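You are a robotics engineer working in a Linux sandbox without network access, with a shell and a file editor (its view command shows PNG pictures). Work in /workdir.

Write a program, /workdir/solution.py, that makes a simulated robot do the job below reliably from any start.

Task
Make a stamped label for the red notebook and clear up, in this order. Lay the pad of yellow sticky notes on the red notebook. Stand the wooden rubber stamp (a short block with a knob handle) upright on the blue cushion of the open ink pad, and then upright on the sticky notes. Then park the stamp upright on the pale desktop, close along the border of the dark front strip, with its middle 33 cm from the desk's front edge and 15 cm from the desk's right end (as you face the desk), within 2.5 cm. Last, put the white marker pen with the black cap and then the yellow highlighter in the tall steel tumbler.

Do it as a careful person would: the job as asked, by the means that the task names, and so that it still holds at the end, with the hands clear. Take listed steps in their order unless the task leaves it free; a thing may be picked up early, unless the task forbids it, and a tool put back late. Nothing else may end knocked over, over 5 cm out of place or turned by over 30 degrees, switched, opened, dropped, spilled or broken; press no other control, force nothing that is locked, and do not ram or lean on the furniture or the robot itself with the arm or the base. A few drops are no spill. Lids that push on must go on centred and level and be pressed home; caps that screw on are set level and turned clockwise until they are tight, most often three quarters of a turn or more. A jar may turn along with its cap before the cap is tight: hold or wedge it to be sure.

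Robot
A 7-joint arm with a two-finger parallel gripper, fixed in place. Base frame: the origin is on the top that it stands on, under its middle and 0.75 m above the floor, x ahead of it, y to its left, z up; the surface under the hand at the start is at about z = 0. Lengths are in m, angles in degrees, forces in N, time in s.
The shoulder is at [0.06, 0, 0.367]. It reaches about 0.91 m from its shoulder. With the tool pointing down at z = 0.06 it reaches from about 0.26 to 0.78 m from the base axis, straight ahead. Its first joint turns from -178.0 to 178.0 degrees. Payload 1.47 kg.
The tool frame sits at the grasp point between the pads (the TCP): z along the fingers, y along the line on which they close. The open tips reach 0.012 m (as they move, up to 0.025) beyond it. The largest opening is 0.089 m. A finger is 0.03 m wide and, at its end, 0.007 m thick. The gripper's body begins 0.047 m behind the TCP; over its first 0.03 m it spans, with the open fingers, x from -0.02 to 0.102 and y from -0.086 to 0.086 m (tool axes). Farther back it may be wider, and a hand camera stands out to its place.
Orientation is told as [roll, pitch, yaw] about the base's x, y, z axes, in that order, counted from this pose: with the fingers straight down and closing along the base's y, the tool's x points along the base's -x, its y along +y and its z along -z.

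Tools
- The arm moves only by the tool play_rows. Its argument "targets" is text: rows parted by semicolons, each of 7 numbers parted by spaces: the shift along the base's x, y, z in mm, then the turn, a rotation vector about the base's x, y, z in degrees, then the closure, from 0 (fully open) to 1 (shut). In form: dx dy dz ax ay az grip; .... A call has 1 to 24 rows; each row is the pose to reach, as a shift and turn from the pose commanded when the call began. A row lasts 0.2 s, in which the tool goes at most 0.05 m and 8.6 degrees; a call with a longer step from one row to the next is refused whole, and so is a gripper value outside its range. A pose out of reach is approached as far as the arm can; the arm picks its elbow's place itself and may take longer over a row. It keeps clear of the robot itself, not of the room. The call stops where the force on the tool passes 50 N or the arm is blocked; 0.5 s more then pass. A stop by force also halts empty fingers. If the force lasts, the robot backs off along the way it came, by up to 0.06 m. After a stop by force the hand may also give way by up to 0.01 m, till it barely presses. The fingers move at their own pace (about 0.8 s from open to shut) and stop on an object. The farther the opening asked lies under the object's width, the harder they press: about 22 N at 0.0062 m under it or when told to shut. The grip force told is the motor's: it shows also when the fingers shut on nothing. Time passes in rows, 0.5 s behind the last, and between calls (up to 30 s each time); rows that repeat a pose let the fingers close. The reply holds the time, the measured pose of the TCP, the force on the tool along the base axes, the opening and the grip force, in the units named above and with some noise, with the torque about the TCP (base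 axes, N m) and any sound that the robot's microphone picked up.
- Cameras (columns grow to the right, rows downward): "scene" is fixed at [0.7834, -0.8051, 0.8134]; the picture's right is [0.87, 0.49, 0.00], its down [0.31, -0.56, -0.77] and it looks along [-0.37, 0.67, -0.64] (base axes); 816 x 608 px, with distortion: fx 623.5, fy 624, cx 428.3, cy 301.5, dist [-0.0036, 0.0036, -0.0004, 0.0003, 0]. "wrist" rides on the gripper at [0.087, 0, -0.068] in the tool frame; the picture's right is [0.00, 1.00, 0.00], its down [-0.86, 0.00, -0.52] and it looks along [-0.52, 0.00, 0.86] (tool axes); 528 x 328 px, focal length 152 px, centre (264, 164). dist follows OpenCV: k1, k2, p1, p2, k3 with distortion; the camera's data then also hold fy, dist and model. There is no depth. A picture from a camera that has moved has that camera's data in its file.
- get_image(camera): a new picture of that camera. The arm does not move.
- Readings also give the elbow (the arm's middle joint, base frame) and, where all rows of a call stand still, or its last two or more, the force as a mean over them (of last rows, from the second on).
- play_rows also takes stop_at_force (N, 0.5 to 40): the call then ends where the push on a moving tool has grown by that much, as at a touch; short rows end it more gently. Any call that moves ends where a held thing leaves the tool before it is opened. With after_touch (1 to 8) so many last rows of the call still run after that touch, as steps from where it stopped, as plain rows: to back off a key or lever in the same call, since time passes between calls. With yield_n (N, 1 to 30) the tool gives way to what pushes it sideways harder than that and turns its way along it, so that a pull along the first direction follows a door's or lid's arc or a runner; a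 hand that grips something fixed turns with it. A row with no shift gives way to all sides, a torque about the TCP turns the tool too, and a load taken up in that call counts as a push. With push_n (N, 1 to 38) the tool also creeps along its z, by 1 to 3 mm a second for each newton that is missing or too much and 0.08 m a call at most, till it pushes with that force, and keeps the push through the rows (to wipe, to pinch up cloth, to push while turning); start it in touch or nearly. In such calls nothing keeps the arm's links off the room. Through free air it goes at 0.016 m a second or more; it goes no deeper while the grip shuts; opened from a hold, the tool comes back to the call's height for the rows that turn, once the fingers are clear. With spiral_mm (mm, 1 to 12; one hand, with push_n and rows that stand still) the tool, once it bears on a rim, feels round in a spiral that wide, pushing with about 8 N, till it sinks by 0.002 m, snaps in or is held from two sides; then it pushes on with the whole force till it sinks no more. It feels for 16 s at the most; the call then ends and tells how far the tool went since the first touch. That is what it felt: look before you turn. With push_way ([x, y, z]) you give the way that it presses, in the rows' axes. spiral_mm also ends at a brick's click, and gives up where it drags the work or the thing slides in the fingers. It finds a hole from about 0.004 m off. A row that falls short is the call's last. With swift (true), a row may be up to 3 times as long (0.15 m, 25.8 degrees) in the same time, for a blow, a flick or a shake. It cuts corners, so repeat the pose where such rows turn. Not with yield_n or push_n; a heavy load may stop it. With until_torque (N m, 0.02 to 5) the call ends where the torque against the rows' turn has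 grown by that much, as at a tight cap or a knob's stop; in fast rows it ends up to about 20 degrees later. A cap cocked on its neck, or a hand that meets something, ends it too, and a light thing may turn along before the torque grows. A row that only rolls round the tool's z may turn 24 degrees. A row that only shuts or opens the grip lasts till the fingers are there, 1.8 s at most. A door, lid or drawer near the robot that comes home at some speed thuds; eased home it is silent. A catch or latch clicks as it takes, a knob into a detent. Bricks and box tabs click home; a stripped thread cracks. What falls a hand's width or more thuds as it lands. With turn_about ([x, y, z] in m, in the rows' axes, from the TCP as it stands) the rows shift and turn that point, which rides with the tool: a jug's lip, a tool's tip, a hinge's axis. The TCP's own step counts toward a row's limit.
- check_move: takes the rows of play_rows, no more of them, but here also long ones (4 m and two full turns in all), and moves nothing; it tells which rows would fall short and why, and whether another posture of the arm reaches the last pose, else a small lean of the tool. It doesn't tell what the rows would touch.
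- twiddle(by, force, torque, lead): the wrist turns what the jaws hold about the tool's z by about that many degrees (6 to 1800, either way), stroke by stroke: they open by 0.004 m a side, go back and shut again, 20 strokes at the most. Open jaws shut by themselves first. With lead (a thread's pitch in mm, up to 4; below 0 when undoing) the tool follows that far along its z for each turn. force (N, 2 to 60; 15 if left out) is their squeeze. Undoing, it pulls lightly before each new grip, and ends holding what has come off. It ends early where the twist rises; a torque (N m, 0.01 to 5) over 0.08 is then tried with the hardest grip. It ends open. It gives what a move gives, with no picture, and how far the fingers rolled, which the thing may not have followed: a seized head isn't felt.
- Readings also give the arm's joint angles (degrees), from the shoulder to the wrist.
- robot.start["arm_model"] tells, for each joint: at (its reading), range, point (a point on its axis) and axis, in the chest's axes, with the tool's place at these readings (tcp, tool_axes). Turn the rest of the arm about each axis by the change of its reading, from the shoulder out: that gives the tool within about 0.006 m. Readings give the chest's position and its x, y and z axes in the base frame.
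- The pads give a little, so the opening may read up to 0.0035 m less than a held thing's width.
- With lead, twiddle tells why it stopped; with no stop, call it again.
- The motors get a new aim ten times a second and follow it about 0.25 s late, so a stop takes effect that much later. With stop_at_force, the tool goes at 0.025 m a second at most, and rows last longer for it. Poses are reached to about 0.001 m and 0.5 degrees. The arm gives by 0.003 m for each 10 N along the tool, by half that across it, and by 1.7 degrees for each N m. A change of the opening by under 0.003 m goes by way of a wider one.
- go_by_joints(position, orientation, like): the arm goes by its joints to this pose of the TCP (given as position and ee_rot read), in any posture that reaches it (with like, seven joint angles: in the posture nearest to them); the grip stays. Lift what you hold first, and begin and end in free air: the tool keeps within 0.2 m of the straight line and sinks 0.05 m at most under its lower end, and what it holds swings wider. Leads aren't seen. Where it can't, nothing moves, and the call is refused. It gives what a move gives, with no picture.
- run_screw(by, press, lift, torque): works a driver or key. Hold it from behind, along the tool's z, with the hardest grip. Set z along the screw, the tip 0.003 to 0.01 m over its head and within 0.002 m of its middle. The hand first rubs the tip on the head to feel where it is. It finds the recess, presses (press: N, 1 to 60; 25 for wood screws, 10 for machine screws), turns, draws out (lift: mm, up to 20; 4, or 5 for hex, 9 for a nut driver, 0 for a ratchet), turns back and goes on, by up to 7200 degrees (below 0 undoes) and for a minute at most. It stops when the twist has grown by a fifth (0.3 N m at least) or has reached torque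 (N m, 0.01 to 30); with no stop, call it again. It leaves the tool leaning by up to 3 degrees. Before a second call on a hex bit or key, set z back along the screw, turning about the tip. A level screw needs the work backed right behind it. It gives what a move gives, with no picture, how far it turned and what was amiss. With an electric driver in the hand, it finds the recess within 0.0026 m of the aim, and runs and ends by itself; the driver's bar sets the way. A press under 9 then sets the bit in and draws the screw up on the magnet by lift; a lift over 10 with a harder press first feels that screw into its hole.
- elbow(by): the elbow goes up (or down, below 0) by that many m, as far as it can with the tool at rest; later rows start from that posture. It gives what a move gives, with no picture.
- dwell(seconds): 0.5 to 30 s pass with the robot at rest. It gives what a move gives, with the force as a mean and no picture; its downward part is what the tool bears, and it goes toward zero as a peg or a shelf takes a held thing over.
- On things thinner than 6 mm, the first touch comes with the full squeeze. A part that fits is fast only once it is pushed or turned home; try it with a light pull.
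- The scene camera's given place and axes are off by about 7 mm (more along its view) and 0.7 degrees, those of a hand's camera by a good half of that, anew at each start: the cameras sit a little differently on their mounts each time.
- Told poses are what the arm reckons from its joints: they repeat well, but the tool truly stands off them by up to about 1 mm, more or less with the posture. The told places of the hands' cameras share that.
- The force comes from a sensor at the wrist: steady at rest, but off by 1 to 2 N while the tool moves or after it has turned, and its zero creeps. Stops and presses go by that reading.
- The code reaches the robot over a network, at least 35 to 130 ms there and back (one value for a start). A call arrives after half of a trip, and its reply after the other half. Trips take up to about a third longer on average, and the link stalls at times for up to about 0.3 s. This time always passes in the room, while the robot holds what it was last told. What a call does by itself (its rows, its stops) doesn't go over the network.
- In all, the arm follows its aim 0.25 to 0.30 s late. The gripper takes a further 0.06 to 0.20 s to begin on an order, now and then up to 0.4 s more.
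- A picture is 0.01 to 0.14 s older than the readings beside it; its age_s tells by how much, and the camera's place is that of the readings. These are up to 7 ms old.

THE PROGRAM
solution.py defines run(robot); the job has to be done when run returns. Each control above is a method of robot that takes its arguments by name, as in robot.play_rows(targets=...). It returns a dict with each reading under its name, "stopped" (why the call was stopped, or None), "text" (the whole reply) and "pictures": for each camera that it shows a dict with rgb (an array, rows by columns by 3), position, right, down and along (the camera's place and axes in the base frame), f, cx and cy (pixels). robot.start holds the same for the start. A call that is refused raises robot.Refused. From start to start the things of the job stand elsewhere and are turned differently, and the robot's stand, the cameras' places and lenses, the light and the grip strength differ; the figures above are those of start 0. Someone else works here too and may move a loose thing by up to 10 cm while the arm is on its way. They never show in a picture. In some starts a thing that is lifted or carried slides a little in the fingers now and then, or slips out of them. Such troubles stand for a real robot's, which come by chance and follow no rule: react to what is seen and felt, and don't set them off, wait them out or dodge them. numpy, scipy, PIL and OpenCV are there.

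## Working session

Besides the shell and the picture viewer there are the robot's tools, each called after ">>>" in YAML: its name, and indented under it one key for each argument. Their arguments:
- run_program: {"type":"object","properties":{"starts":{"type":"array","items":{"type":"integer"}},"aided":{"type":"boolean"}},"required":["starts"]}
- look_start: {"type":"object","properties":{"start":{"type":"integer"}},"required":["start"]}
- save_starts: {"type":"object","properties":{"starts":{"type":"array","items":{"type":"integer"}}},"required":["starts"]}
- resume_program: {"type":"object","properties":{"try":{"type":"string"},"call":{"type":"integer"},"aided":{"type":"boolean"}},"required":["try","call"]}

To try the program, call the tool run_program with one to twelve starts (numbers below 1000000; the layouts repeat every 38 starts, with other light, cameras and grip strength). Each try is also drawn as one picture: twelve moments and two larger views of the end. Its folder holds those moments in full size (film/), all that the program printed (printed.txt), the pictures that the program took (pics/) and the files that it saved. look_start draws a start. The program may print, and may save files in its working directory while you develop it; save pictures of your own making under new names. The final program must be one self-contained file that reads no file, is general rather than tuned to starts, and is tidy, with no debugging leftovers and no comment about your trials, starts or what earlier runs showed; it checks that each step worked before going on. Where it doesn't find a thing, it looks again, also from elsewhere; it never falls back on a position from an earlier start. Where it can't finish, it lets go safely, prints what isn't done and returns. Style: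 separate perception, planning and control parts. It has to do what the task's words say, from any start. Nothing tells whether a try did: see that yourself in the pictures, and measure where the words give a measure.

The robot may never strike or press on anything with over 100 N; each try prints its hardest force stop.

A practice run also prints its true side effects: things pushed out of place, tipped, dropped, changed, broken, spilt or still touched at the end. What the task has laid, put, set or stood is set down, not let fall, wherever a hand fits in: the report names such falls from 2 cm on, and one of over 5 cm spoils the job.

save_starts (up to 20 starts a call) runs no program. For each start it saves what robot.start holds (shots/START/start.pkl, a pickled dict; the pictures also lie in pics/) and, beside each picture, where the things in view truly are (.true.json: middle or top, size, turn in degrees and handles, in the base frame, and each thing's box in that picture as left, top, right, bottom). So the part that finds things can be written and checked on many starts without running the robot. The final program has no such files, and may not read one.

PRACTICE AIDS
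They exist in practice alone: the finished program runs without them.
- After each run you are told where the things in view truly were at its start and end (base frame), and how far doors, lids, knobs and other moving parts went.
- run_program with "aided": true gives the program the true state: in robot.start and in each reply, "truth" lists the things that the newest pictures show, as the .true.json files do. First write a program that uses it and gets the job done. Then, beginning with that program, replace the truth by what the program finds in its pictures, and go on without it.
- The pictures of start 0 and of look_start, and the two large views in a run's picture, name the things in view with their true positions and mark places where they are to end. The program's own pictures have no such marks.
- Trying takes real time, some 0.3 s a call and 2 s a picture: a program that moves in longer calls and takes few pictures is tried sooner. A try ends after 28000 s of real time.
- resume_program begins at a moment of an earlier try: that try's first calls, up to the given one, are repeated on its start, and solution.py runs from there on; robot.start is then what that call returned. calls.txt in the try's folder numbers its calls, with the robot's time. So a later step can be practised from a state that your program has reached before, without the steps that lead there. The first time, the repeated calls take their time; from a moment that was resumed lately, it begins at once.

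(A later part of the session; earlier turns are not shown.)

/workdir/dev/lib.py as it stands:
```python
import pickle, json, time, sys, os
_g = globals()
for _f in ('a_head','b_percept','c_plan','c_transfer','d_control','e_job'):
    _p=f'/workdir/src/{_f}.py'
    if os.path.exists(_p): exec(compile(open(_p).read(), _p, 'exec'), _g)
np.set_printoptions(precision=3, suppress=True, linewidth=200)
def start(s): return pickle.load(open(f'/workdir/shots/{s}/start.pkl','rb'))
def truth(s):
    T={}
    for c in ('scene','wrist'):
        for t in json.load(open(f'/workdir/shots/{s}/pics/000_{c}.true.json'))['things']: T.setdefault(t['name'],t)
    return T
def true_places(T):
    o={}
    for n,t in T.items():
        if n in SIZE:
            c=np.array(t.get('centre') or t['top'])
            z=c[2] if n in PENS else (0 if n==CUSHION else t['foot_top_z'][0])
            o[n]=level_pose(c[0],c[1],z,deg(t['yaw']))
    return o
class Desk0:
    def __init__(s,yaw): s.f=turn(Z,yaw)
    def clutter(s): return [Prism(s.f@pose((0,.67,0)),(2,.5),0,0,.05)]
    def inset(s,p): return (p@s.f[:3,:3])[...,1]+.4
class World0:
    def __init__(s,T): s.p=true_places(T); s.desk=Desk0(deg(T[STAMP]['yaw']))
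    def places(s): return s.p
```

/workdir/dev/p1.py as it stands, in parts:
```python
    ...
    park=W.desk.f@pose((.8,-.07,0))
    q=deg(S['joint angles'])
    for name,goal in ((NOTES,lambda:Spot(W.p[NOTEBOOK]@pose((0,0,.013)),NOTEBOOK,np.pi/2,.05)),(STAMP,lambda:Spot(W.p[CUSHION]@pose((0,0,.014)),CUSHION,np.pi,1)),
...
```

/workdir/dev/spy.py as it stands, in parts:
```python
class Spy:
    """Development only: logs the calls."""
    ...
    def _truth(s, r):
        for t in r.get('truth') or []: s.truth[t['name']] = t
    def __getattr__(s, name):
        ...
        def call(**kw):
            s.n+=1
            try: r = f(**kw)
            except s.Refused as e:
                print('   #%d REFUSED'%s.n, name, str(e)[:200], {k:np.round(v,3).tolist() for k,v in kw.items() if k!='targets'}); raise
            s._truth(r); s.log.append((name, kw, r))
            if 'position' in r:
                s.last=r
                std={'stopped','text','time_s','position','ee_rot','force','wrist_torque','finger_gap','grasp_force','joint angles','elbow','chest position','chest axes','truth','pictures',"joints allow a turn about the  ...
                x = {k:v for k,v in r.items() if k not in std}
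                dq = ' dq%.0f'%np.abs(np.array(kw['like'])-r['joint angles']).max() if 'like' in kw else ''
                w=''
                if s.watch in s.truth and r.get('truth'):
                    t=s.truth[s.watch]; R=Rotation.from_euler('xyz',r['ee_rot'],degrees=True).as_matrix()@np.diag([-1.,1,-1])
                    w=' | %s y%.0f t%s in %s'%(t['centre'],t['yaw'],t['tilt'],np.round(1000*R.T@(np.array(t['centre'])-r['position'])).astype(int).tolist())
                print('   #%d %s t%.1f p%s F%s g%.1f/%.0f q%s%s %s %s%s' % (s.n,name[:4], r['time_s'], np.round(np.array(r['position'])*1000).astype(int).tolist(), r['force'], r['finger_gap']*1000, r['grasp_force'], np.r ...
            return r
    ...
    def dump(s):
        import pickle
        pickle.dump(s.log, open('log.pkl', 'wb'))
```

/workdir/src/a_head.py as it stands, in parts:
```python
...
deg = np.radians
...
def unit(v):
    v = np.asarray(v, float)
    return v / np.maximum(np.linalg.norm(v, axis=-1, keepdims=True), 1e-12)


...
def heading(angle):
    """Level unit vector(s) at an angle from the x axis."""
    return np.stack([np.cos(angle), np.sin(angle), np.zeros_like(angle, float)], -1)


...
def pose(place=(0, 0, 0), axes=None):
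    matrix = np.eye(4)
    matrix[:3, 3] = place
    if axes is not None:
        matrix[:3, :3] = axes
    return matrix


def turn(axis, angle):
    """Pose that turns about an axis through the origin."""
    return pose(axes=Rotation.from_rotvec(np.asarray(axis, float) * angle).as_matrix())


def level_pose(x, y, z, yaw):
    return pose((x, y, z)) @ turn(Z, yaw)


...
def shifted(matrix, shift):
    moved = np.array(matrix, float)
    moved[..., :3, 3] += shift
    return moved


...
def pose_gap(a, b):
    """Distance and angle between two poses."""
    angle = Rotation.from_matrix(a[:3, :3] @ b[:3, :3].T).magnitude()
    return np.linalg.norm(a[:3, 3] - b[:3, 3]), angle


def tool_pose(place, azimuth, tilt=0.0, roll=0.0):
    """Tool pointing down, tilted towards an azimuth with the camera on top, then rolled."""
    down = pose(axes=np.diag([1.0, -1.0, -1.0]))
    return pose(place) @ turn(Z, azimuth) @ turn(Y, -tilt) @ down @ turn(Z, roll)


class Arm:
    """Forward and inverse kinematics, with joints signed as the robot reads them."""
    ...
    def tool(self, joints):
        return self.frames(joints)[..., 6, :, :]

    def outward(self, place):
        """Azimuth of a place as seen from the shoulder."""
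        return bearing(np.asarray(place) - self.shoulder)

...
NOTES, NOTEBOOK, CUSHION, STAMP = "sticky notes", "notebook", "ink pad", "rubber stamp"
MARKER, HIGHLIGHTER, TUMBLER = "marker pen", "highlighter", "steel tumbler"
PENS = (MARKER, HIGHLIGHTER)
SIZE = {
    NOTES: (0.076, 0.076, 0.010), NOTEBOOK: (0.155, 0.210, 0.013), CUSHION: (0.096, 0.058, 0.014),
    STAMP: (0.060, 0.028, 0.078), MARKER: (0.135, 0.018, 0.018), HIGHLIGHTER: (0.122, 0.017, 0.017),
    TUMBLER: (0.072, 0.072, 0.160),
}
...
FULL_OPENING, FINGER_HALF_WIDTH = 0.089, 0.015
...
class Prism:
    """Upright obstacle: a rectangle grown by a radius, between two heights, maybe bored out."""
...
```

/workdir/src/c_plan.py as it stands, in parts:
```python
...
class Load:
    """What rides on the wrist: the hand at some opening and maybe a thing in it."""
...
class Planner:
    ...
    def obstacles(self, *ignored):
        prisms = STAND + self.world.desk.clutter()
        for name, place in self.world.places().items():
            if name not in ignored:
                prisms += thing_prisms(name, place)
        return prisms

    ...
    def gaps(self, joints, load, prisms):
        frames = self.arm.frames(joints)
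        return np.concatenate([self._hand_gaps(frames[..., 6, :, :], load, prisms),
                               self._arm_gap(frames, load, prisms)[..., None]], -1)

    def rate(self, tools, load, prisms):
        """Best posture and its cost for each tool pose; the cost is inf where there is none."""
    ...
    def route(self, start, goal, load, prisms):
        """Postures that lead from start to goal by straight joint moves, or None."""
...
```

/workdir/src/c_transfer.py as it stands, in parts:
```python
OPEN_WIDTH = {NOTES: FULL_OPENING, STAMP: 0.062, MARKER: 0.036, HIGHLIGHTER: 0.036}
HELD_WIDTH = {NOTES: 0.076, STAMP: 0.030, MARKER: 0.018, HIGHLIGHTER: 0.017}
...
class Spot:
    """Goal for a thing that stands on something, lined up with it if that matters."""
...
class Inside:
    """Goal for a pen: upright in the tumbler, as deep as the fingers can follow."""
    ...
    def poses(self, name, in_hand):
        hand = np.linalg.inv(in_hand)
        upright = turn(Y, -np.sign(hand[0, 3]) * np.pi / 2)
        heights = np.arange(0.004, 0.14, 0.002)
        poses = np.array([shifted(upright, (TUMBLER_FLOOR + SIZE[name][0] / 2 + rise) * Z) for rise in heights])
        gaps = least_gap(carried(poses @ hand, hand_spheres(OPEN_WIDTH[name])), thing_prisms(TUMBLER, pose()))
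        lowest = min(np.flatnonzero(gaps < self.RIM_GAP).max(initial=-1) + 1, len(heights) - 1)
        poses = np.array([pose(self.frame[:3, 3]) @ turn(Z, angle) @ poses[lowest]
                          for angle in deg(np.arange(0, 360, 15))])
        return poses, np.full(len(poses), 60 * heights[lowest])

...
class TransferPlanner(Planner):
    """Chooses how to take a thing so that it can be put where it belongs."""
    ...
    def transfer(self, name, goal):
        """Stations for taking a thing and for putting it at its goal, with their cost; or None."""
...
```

View /workdir/runs/008_start0/film.png

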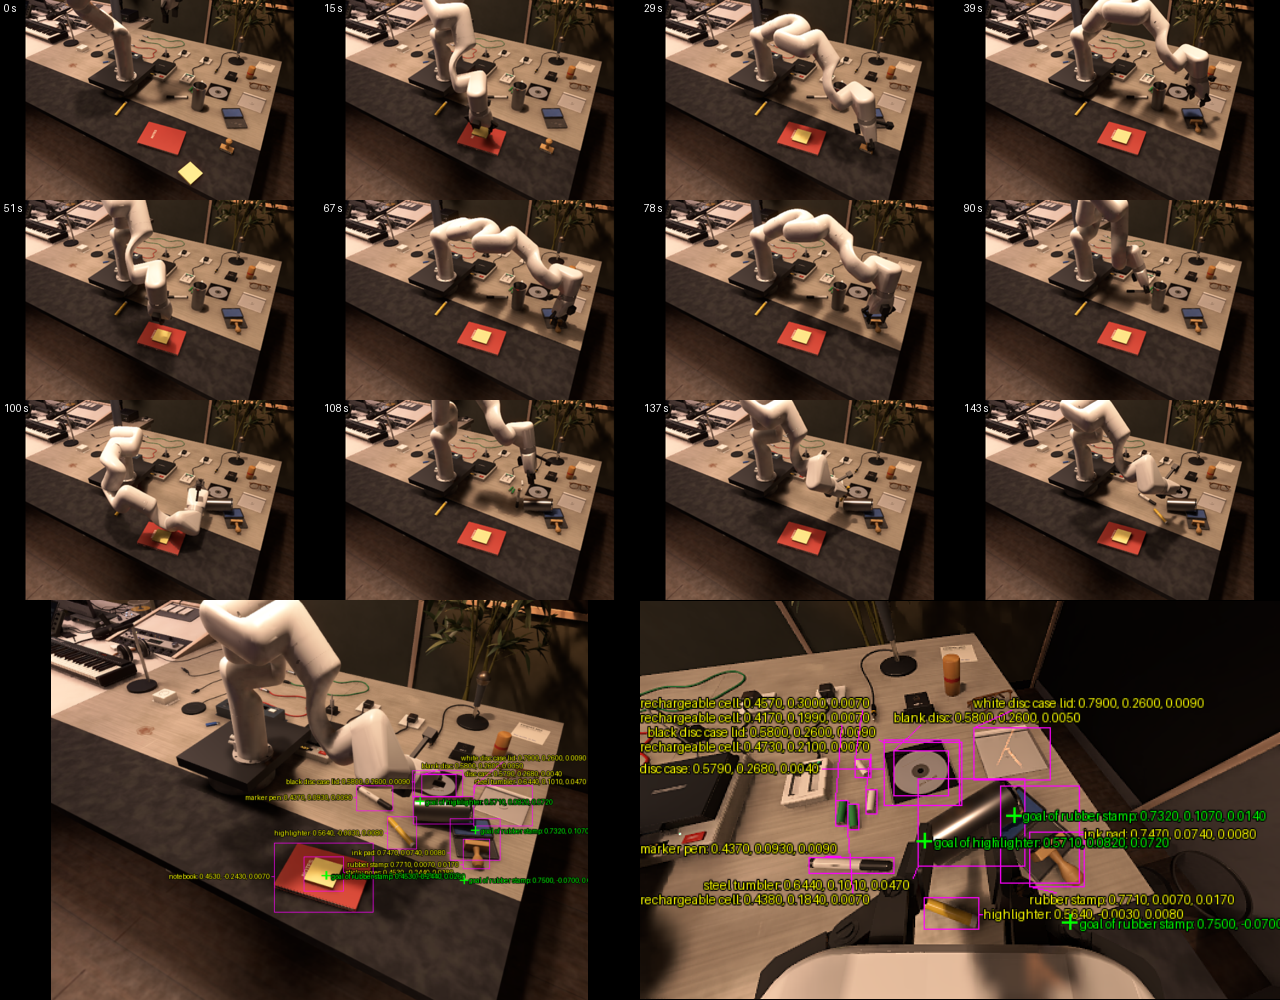

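```bash
cd /workdir && cat > dev/lg.py <<'EOF'
import pickle,sys
L=pickle.load(open(f'/workdir/runs/{sys.argv[1]}/log.pkl','rb'))
name=sys.argv[2]
for i,(n,kw,r) in enumerate(L):
    if int(sys.argv[3])<=i<=int(sys.argv[4]):
        print(i,n,kw.get('camera',''),r.get('time_s'),r.get('position'),[(t.get('centre') or t.get('top'),t.get('tilt')) for t in r.get('truth') or [] if t['name']==name])
EOF
python dev/lg.py 008_start0 'steel tumbler' 76 90; ls runs/008_start0/pics | tail -22; sed -n 76,92p runs/008_start0/calls.txt | cut -c1-250; cat dev/mont.py
```

```text
76 play_rows  90.1 [0.4215, 0.1075, 0.0745] [([0.516, 0.063, 0.08], 0)]
77 get_image wrist None None [([0.516, 0.063, 0.08], 0)]
78 get_image wrist None None [([0.516, 0.063, 0.08], 0)]
79 get_image scene None None [([0.516, 0.063, 0.08], 0)]
80 play_rows  99.5 [0.5213, 0.0429, 0.1843] [([0.625, 0.093, 0.047], 80)]
81 get_image wrist None None [([0.625, 0.093, 0.047], 80)]
82 play_rows  100.9 [0.5213, 0.0428, 0.1842] [([0.626, 0.091, 0.047], 81)]
83 play_rows  102.1 [0.539, -0.0204, 0.16] [([0.626, 0.091, 0.047], 81)]
84 get_image wrist None None [([0.626, 0.091, 0.047], 81)]
85 get_image scene None None [([0.626, 0.091, 0.047], 81)]
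86 go_by_joints  104.6 [0.524, 0.1187, 0.2759] [([0.626, 0.091, 0.047], 81)]
87 go_by_joints  106.7 [0.5668, 0.0816, 0.2172] [([0.626, 0.091, 0.047], 81)]
88 get_image wrist None None [([0.626, 0.091, 0.047], 81)]
89 play_rows  108.1 [0.5668, 0.0816, 0.2172] [([0.626, 0.091, 0.047], 81)]
90 go_by_joints  110.4 [0.1499, -0.2509, 0.0914] [([0.626, 0.091, 0.047], 81)]
102_scene.json
102_scene.png
105_wrist.json
105_wrist.png
109_wrist.json
109_wrist.png
112_wrist.json
112_wrist.png
115_wrist.json
115_wrist.png
118_wrist.json
118_wrist.png
119_scene.json
119_scene.png
123_wrist.json
123_wrist.png
126_wrist.json
126_wrist.png
127_scene.json
127_scene.png
129_wrist.json
129_wrist.png
76 90.1 s play_rows
77 90.2 s get_image
78 90.8 s get_image
79 90.9 s get_image
80 99.5 s play_rows
81 99.6 s get_image
82 100.9 s play_rows
83 102.1 s play_rows
84 102.2 s get_image
85 102.3 s get_image
86 104.6 s go_by_joints
87 106.7 s go_by_joints
88 106.8 s get_image
89 108.1 s play_rows
90 110.4 s go_by_joints
91 110.5 s get_image
92 113.9 s play_rows
import sys,cv2,numpy as np
# usage: mont.py out cols scale files...
out,cols,sc=sys.argv[1],int(sys.argv[2]),float(sys.argv[3])
ims=[]
for f in sys.argv[4:]:
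    crop=None
    if '@' in f: f,c=f.split('@'); crop=[int(v) for v in c.split(',')]
    m=cv2.imread(f)
    if crop: m=m[crop[1]:crop[3],crop[0]:crop[2]]
    m=(255*(m/255.)**0.7).astype(np.uint8)
    m=cv2.resize(m,None,fx=sc,fy=sc,interpolation=cv2.INTER_CUBIC if sc>1 else cv2.INTER_AREA)
    cv2.putText(m,f.split('/')[-1][:9],(4,14),0,.45,(0,255,0),1); ims.append(m)
h=max(i.shape[0] for i in ims); w=max(i.shape[1] for i in ims)
rows=-(-len(ims)//cols); M=np.zeros((rows*h,cols*w,3),np.uint8)
for k,m in enumerate(ims): M[k//cols*h:k//cols*h+m.shape[0],k%cols*w:k%cols*w+m.shape[1]]=m
cv2.imwrite(out,M)
```

```bash
cd /workdir/dev && cat > t6.py <<'EOF'
from lib import *
S=start(0); T=truth(0); W=World0(T); arm=Arm(S); P=TransferPlanner(arm,W)
L=pickle.load(open('/workdir/runs/008_start0/log.pkl','rb'))
cases=[('78R',[5,20,4,160,-16,-20,-4],[27.967, -12.161, -11.818, 162.762, 11.436, 9.988, -24.0]),
('79R',[5,20,4,160,-16,-20,-4],[-19.164, 39.414, -5.628, 93.077, 81.367, 133.89, -130.0]),
('100R',[-62, 14, -9, 150, 10, 45, 1],[-45.662, 19.497, 37.641, 109.499, 56.176, 63.309, -116.0]),
('101R',[-62, 14, -9, 150, 10, 45, 1],[-39.688, 23.274, 31.434, 111.137, 58.46, 60.482, -122.0]),
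('111R',[-45, 33, 30, 111, 54, 60, -131],[9.812, 11.888, -0.0, 126.999, -0.0, 26.113, 0.0])]
last=L[0][2]
for i,(n,kw,r) in enumerate(L):
    if n=='go_by_joints': cases.append((f'ok{i} {r["time_s"]-last["time_s"]:.1f}s',last['joint angles'],kw['like']))
    if 'position' in r: last=r
for n,a,b in cases:
    path=np.linspace(deg(a),deg(b),60); p=arm.tool(path)[:,:3,3]
    d=unit(p[-1]-p[0]); off=np.linalg.norm(np.cross(p-p[0],d),axis=1).max()
    g=P.gaps(path,Load(.036),P.obstacles(MARKER,HIGHLIGHTER,STAMP,NOTES))
    print(n,'off %.3f sink %.3f'%(off,min(p[0,2],p[-1,2])-p[:,2].min()),'gaps start',g[0,[0,1,3]],'min',g.min(0)[[0,1,3]],'maxdq',np.abs(np.subtract(a,b)).max().round())
print(L[2][2]['text'])
EOF
python t6.py
```

```text
78R off 0.025 sink 0.000 gaps start [0.05  0.025 0.083] min [0.05  0.013 0.069] maxdq 32.0
79R off 0.108 sink 0.040 gaps start [0.05  0.025 0.083] min [ 0.009 -0.023  0.03 ] maxdq 154.0
100R off 0.117 sink 0.000 gaps start [0.051 0.073 0.085] min [0.051 0.072 0.057] maxdq 117.0
101R off 0.109 sink 0.000 gaps start [0.051 0.073 0.085] min [0.051 0.062 0.056] maxdq 123.0
111R off 0.059 sink 0.051 gaps start [0.193 0.051 0.056] min [ 0.133 -0.006  0.056] maxdq 131.0
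ok2 3.2s off 0.185 sink 0.000 gaps start [0.445 0.259 0.057] min [0.063 0.09  0.056] maxdq 122.0
ok9 3.6s off 0.004 sink 0.000 gaps start [0.039 0.092 0.088] min [0.039 0.028 0.056] maxdq 134.0
ok19 2.6s off 0.026 sink 0.000 gaps start [0.076 0.061 0.058] min [0.076 0.061 0.056] maxdq 91.0
ok26 1.4s off 0.010 sink 0.000 gaps start [0.088 0.141 0.082] min [0.088 0.084 0.073] maxdq 22.0
ok36 1.5s off 0.001 sink 0.000 gaps start [0.125 0.109 0.072] min [0.11  0.098 0.072] maxdq 31.0
ok43 3.1s off 0.047 sink 0.000 gaps start [0.087 0.075 0.089] min [0.087 0.075 0.056] maxdq 109.0
ok53 2.9s off 0.058 sink 0.000 gaps start [0.133 0.118 0.059] min [0.115 0.103 0.059] maxdq 62.0
ok60 1.3s off 0.001 sink 0.000 gaps start [0.09  0.078 0.059] min [0.09  0.078 0.056] maxdq 19.0
ok70 3.2s off 0.075 sink 0.000 gaps start [0.116 0.115 0.056] min [0.116 0.048 0.056] maxdq 113.0
ok71 1.6s off 0.027 sink 0.000 gaps start [0.189 0.066 0.064] min [0.069 0.033 0.064] maxdq 35.0
ok86 2.5s off 0.019 sink 0.000 gaps start [0.061 0.027 0.011] min [0.061 0.005 0.011] maxdq 68.0
ok87 2.1s off 0.036 sink 0.022 gaps start [0.241 0.082 0.084] min [0.167 0.008 0.084] maxdq 65.0
ok90 2.3s off 0.121 sink 0.000 gaps start [0.19  0.033 0.085] min [0.064 0.012 0.084] maxdq 74.0
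time_s: 4.8
position: [0.6449, -0.3442, 0.0888]
ee_rot: [-0.2, 12.0, 159.9]
force: [-0.1, 0.0, -0.9]
wrist_torque: [0.03, 0.23, 0.01]
finger_gap: 0.0888
grasp_force: 0.1
joint angles: [-31.1, 51.3, 0.2, 85.0, 4.3, 32.1, -14.3]
elbow: [0.284, -0.135, 0.5091]
chest position: [-0.0, -0.0, 0.3671]
chest axes: [[1.0, -0.0002, 0.0], [0.0002, 1.0, 0.0], [0.0, 0.0, 1.0]]
```

```bash
cd /workdir && cat > src/d_control.py <<'EOF'


# =============================================================================
# Control
# =============================================================================

class Controller:
    """Makes the robot's calls and keeps its latest readings."""

    TOOL_DOWN = np.diag([-1.0, 1.0, -1.0])
    MOST_ROWS = 24

    def __init__(self, robot, arm):
        self.robot, self.arm = robot, arm
        self.readings = robot.start
        self.aim = self.tool
        self.closure = 1 - min(self.opening / FULL_OPENING, 1)

    @property
    def tool(self):
        turned = Rotation.from_euler("xyz", self.readings["ee_rot"], degrees=True).as_matrix()
        return pose(self.readings["position"], turned @ self.TOOL_DOWN)

    @property
    def joints(self):
        return deg(self.readings["joint angles"])

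    @property
    def opening(self):
        return self.readings["finger_gap"]

    def _settle(self, reply, target):
        """Takes in a reply; tells whether the tool came to its target."""
        self.readings = reply
        distance, angle = pose_gap(self.tool, target)
        arrived = not reply["stopped"] and distance < 0.004 and angle < deg(2)
        self.aim = target if arrived else self.tool
        return arrived

    def _play(self, targets, **options):
        for first in range(0, len(targets), self.MOST_ROWS):
            batch, rows = targets[first:first + self.MOST_ROWS], []
            for target in batch:
                shift = 1000 * (target[:3, 3] - self.aim[:3, 3])
                spin = Rotation.from_matrix(target[:3, :3] @ self.aim[:3, :3].T).as_rotvec(degrees=True)
                rows.append(" ".join(f"{value:.3f}" for value in (*shift, *spin, self.closure)))
            if not self._settle(self.robot.play_rows(targets="; ".join(rows), **options), batch[-1]):
                return False
        return True

    def _line(self, start, target, step):
        distance, angle = pose_gap(start, target)
        spin = Rotation.from_matrix(target[:3, :3] @ start[:3, :3].T).as_rotvec()
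        return [pose(start[:3, 3] + part * (target[:3, 3] - start[:3, 3]),
                     Rotation.from_rotvec(part * spin).as_matrix() @ start[:3, :3])
                for part in np.linspace(0, 1, int(max(distance / step, angle / deg(6))) + 2)[1:]]

    def slide(self, target, step=0.02, touch=None):
        """Moves the tool in a straight line; tells whether it arrived.

        With touch, the move ends where the push on the tool has grown by that force.
        """
        return self._play(self._line(self.aim, target, step), **({"stop_at_force": touch} if touch else {}))

    def _swing(self, joints):
        target = self.arm.tool(joints)
        angles = Rotation.from_matrix(target[:3, :3] @ self.TOOL_DOWN).as_euler("xyz", degrees=True)
        return self._settle(self.robot.go_by_joints(
            position=target[:3, 3].tolist(), orientation=angles.tolist(), like=np.degrees(joints).tolist()), target)

    def _trace(self, start, end):
        stops = [self.aim, *self.arm.tool(np.linspace(start, end, 4)[1:])]
        return self._play([target for a, b in zip(stops, stops[1:]) for target in self._line(a, b, 0.02)])

    def follow(self, goal):
        """Moves all joints evenly to a posture; tells whether the tool arrived.

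        The robot refuses joint moves close to things. There, rows trace the same way.
        """
        count = int(np.abs(goal - self.joints).max() / deg(12)) + 2
        path, done = np.linspace(self.joints, goal, count + 1), 0
        while done < count:
            for end in sorted({count, count - 1, (done + count) // 2, done + 1} - {done}, reverse=True):
                try:
                    arrived = self._swing(path[end])
                    break
                except self.robot.Refused:
                    continue
            else:
                arrived = self._trace(path[done], path[end])
            if not arrived:
                return False
            done = end
        return True

    def set_opening(self, opening):
        closure = float(np.clip(1 - opening / FULL_OPENING, 0, 1))
        if abs(closure - self.closure) > 0.01:
            self.closure = closure
            self._play([self.aim])

    def picture(self, camera):
        return self.robot.get_image(camera=camera)["pictures"][camera]
EOF
cat > dev/e5.py <<'EOF'

class Desk0:
    def __init__(s,yaw): s.f=turn(Z,yaw)
    def clutter(s): return [Prism(s.f@pose((0,.67,0)),(2,.5),0,0,.05)]
    def inset(s,p): return (p@s.f[:3,:3])[...,1]+.4
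class World0:
    def __init__(s,spy): s.spy=spy; s.desk=Desk0(deg(spy.truth[STAMP]['yaw'])); s.gone=set()
    def places(s):
        o={}
        for n,t in s.spy.truth.items():
            if n in SIZE and n not in s.gone:
                c=np.array(t.get('centre') or t['top'])
                z=c[2] if n in PENS else (0 if n==CUSHION else t['foot_top_z'][0])
                o[n]=level_pose(c[0],c[1],z,deg(t['yaw']))
        return o
def run(robot):
    robot=Spy(robot); arm=Arm(robot.start); C=Controller(robot,arm); W=World0(robot); P=TransferPlanner(arm,W)
    def goto(q,load,ign=()):
        for w in P.route(C.joints,q,load,P.obstacles(*ign)):
            assert C.follow(w)
    def view(az,r,z,tilt,roll=0):
        q,c=P.rate(tool_pose((arm.shoulder+r*heading(az))*(1,1,0)+z*Z,az,deg(tilt),deg(roll))[None],Load(.089),P.obstacles()); goto(q[0],Load(.089)); C.picture('wrist')
    c=arm.outward(np.mean([p[:3,3] for p in W.places().values()],0))
    park=W.desk.f@pose((.75,-.07,0))
    try:
      view(c+deg(20),.42,.30,20,-50); view(c-deg(30),.42,.30,20); C.picture('scene'); view(c,.70,.24,35)
      for name,goal in ((NOTES,lambda:Spot(W.places()[NOTEBOOK]@pose((0,0,.013)),NOTEBOOK,np.pi/2,.05)),(STAMP,lambda:Spot(W.places()[CUSHION]@pose((0,0,.014)),CUSHION,np.pi,1)),
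        (STAMP,lambda:Spot(W.places()[NOTES]@pose((0,0,.01)),NOTES,np.pi/2,.05)),(STAMP,lambda:Spot(park,None,np.pi,4)),(MARKER,lambda:Inside(W.places()[TUMBLER])),(HIGHLIGHTER,lambda:Inside(W.places()[TUMBLER]))):
        robot.watch=name; print(name)
        a,b,c=P.transfer(name,goal()); p=W.places()[name]
        C.set_opening(OPEN_WIDTH[name]); goto(a.entry_joints,Load(OPEN_WIDTH[name])); C.picture('wrist')
        if pose_gap(p,W.places()[name])[0]>.002:
            print('moved'); a,b,c=P.transfer(name,goal()); p=W.places()[name]; goto(a.entry_joints,Load(OPEN_WIDTH[name])); C.picture('wrist')
        assert C.slide(a.tool,touch=6); C.picture('wrist'); C.set_opening(0); load=Load(HELD_WIDTH[name],name,np.linalg.inv(a.tool)@p)
        assert C.slide(a.exit); C.picture('wrist')
        goto(b.entry_joints,load,[name]); C.picture('wrist')
        if name in PENS: C.picture('scene'); C.slide(b.tool,touch=3); W.gone.add(name)
        else: C.slide(shifted(b.tool,.006*Z)); C.slide(shifted(b.tool,-.006*Z),step=.0015,touch=3)
        C.picture('wrist'); C.set_opening(OPEN_WIDTH[name]); C.slide(b.exit); C.picture('wrist'); C.picture('scene')
        if name in PENS:
            tp=W.places()[TUMBLER][:3,3]; az=arm.outward(tp)
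            q,c=P.rate(tool_pose(tp-.06*heading(az)+.22*Z,az,deg(15))[None],Load(.04),P.obstacles()); goto(q[0],Load(.04)); C.picture('wrist')
    finally: robot.dump()
EOF
python - <<'EOF'
p='/workdir/dev/spy.py'; s=open(p).read()
s=s.replace("for t in r.get('truth') or []: s.truth[t['name']] = t","for t in r.get('truth') or []: s.truth[t['name']+(' body' if t['name']=='ink pad' and 'centre' in t else '')] = t")
s=s.replace("s.n+=1\n            try: r = f(**kw)","try: r = f(**kw); s.n+=1")
s=s.replace("print('   #%d REFUSED'%s.n, name, str(e)[:200], {k:np.round(v,3).tolist() for k,v in kw.items() if k!='targets'}); raise","print('   REFUSED', name, str(e)[:40], np.round(kw.get('position',0),3).tolist()); raise")
s=s.replace("x = {k:v for k,v in r.items() if k not in std}","x = {k:v for k,v in r.items() if k not in std and k!='mean force' and not k.startswith('stopped')}")
s=s.replace("r['stopped'] or ''","(r['stopped'] or '')[:60]")
open(p,'w').write(s)
p='/workdir/src/c_transfer.py'; s=open(p).read()
s=s.replace("60 * heights[lowest]","20 * heights[lowest]")
open(p,'w').write(s)
EOF
cat src/a_head.py src/c_plan.py src/c_transfer.py src/d_control.py dev/spy.py dev/e5.py > solution.py
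```

```text
(no output)
```

>>> run_program:
  starts: [0]
  aided: true

```text
start 0: the program ran to its end; ended at 149 s after 122 calls; force stops 0; side effects: none; picture: runs/009_start0/film.png
truly, at the start (base frame, m): sticky notes middle [0.655, -0.348, 0.005], turned 160.0 degrees; notebook middle [0.453, -0.243, 0.007], turned 99.0 degrees; rubber stamp middle [0.756, -0.152, 0.039], turned 0.0 degrees; ink pad top [0.713, 0.104, 0.014], turned -150.0 degrees; marker pen middle [0.375, 0.082, 0.009], turned -151.0 degrees; steel tumbler middle [0.516, 0.063, 0.08], turned 106.0 degrees; highlighter middle [0.139, -0.174, 0.009], turned -82.0 degrees
truly, at the end (base frame, m): sticky notes middle [0.452, -0.243, 0.018], turned -81.0 degrees; notebook middle [0.453, -0.243, 0.007], turned 99.0 degrees; rubber stamp middle [0.75, -0.071, 0.039], turned -180.0 degrees; ink pad top [0.713, 0.104, 0.014], turned -150.0 degrees; steel tumbler middle [0.516, 0.063, 0.08], turned 106.0 degrees; highlighter middle [0.516, 0.064, 0.2], turned 83.0 degrees; rechargeable cell middle [0.438, 0.184, 0.007], turned 5.0 degrees; rechargeable cell middle [0.417, 0.199, 0.007], turned -6.0 degrees; rechargeable cell middle [0.473, 0.21, 0.007], turned -9.0 degrees; black disc case lid middle [0.58, 0.26, 0.009], turned to -0.0 degrees (shut 0.0, open 170.0); blank disc middle [0.58, 0.26, 0.005], turned 20.0 degrees; rechargeable cell middle [0.457, 0.3, 0.007], turned 24.0 degrees; battery charger middle [0.35, 0.289, 0.012], turned 0.0 degrees; right charger spring contact middle [0.368, 0.306, 0.02], slid to -0.0 (shut 0.0, open 0.004); disc case middle [0.579, 0.268, 0.004], turned 4.0 degrees; ink pad middle [0.731, 0.073, 0.008], turned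 -150.0 degrees
truly, parts that move: black disc case lid turns from 0 (shut) to 170 (open) degrees: -0 at the start, -0 to -0 on the way, -0 at the end; right charger spring contact slides from 0 (shut) to 4 (open) mm: -0 at the start, -0 to -0 on the way, -0 at the end; white disc case lid turns from 0 (shut) to 170 (open) degrees: -0 at the start, -0 to -0 on the way, -0 at the end; disc write button slides from 0 (shut) to 2 (open) mm: -0 at the start, -0 to -0 on the way, -0 at the end; left charger spring contact slides from 0 (shut) to 4 (open) mm: -0 at the start, -0 to -0 on the way, -0 at the end
81, 134, -130] dq0   | [0.533, 0.064, 0.372] y117 t90 in [-57, -1, 1]
   #87 go_b t110.3 p[521, 43, 306] F[0.6, -0.4, 0.1] g16.8/22 q[-22, 52, -3, 92, 71, 130, -144] dq0   | [0.515, 0.062, 0.252] y120 t90 in [-58, -1, 0]
   #90 play t116.0 p[522, 42, 184] F[-0.1, -0.1, 0.2] g16.8/22 q[-23, 70, -1, 79, 67, 127, -150]   | [0.515, 0.062, 0.13] y129 t90 in [-57, -1, 1]
   #92 play t117.4 p[522, 42, 184] F[-0.1, 0.0, 0.0] g36.0/0 q[-23, 70, -1, 79, 67, 127, -150]   | [0.515, 0.062, 0.072] y100 t90 in [-112, -1, -19]
   #93 play t118.8 p[538, -20, 160] F[-0.1, 0.2, 0.3] g35.5/0 q[-28, 83, -2, 59, 68, 133, -143]   | [0.515, 0.062, 0.072] y100 t90 in [-111, -1, 50]
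   #96 go_b t121.9 p[524, 46, 356] F[-0.1, 0.4, 0.5] g35.5/0 q[-10, 23, -3, 88, 34, 104, -56] dq0   | [0.515, 0.062, 0.072] y100 t90 in [-29, 196, 204]
   #97 go_b t124.3 p[456, 55, 220] F[-0.4, 0.3, -0.4] g35.5/0 q[7, -11, 1, 154, 1, 22, -1] dq1   | [0.515, 0.062, 0.072] y100 t90 in [19, 1, 158]
highlighter
   #99 go_b t127.2 p[150, -251, 92] F[-0.4, 0.7, 0.2] g36.0/0 q[-64, 16, -9, 144, 9, 51, 1] dq2   | [0.139, -0.174, 0.009] y-82 t0 in [-26, 0, 111]
   #101 play t130.8 p[145, -217, 31] F[0.2, -0.2, 0.3] g35.5/0 q[-64, 24, -6, 148, 14, 38, -2]   | [0.139, -0.174, 0.009] y-82 t0 in [-27, 0, 41]
   #103 play t132.1 p[145, -217, 31] F[0.1, -0.2, 0.5] g16.8/22 q[-64, 24, -6, 148, 14, 38, -2]   | [0.139, -0.174, 0.009] y-82 t0 in [-27, 0, 41]
   #104 play t133.3 p[145, -217, 76] F[0.0, 0.1, -0.2] g16.8/21 q[-63, 15, -9, 150, 10, 46, 1]   | [0.138, -0.173, 0.053] y-82 t0 in [-27, 1, 42]
   #106 go_b t136.6 p[431, -474, 406] F[0.0, -0.6, -1.3] g16.8/22 q[-59, 6, 0, 108, 40, 45, -81] dq3   | [0.435, -0.481, 0.358] y12 t68 in [-27, 0, 41]
   #107 go_b t138.5 p[510, 44, 296] F[0.1, -0.7, -0.7] g16.8/22 q[-49, 5, 30, 132, 64, 70, -132] dq3   | [0.516, 0.065, 0.252] y2 t90 in [-27, 0, 41]
   #110 play t141.8 p[510, 42, 244] F[0.0, 0.1, 1.4] g16.8/22 q[-47, 12, 29, 132, 64, 64, -138] stopped in row 4: the force on the tool changed by as much a  | [0.516, 0.063, 0.2] y-23 t90 in [-27, 0, 41]
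   #112 play t143.2 p[510, 42, 244] F[0.0, -0.2, 0.0] g36.0/0 q[-47, 12, 29, 132, 64, 64, -138]   | [0.516, 0.064, 0.2] y83 t90 in [-26, 0, 42]
   #113 play t144.6 p[495, -17, 221] F[0.1, -0.1, -0.2] g36.0/0 q[-51, 17, 24, 130, 58, 67, -142]   | [0.516, 0.064, 0.2] y83 t90 in [23, 0, 83]
   #116 go_b t148.4 p[457, 55, 220] F[0.0, 0.1, 0.0] g36.0/0 q[7, -11, 1, 154, 0, 22, 0] dq1   | [0.516, 0.064, 0.2] y83 t90 in [53, -1, 34]
```

```bash
cd /workdir && ls runs/009_start0/pics/*wrist.png | wc -l; python dev/mont.py dev/v.jpg 4 0.75 $(ls runs/009_start0/pics/*wrist.png | head -20); python dev/mont.py dev/v2.jpg 4 0.75 $(ls runs/009_start0/pics/*wrist.png | tail -20)
```

```text
42
```

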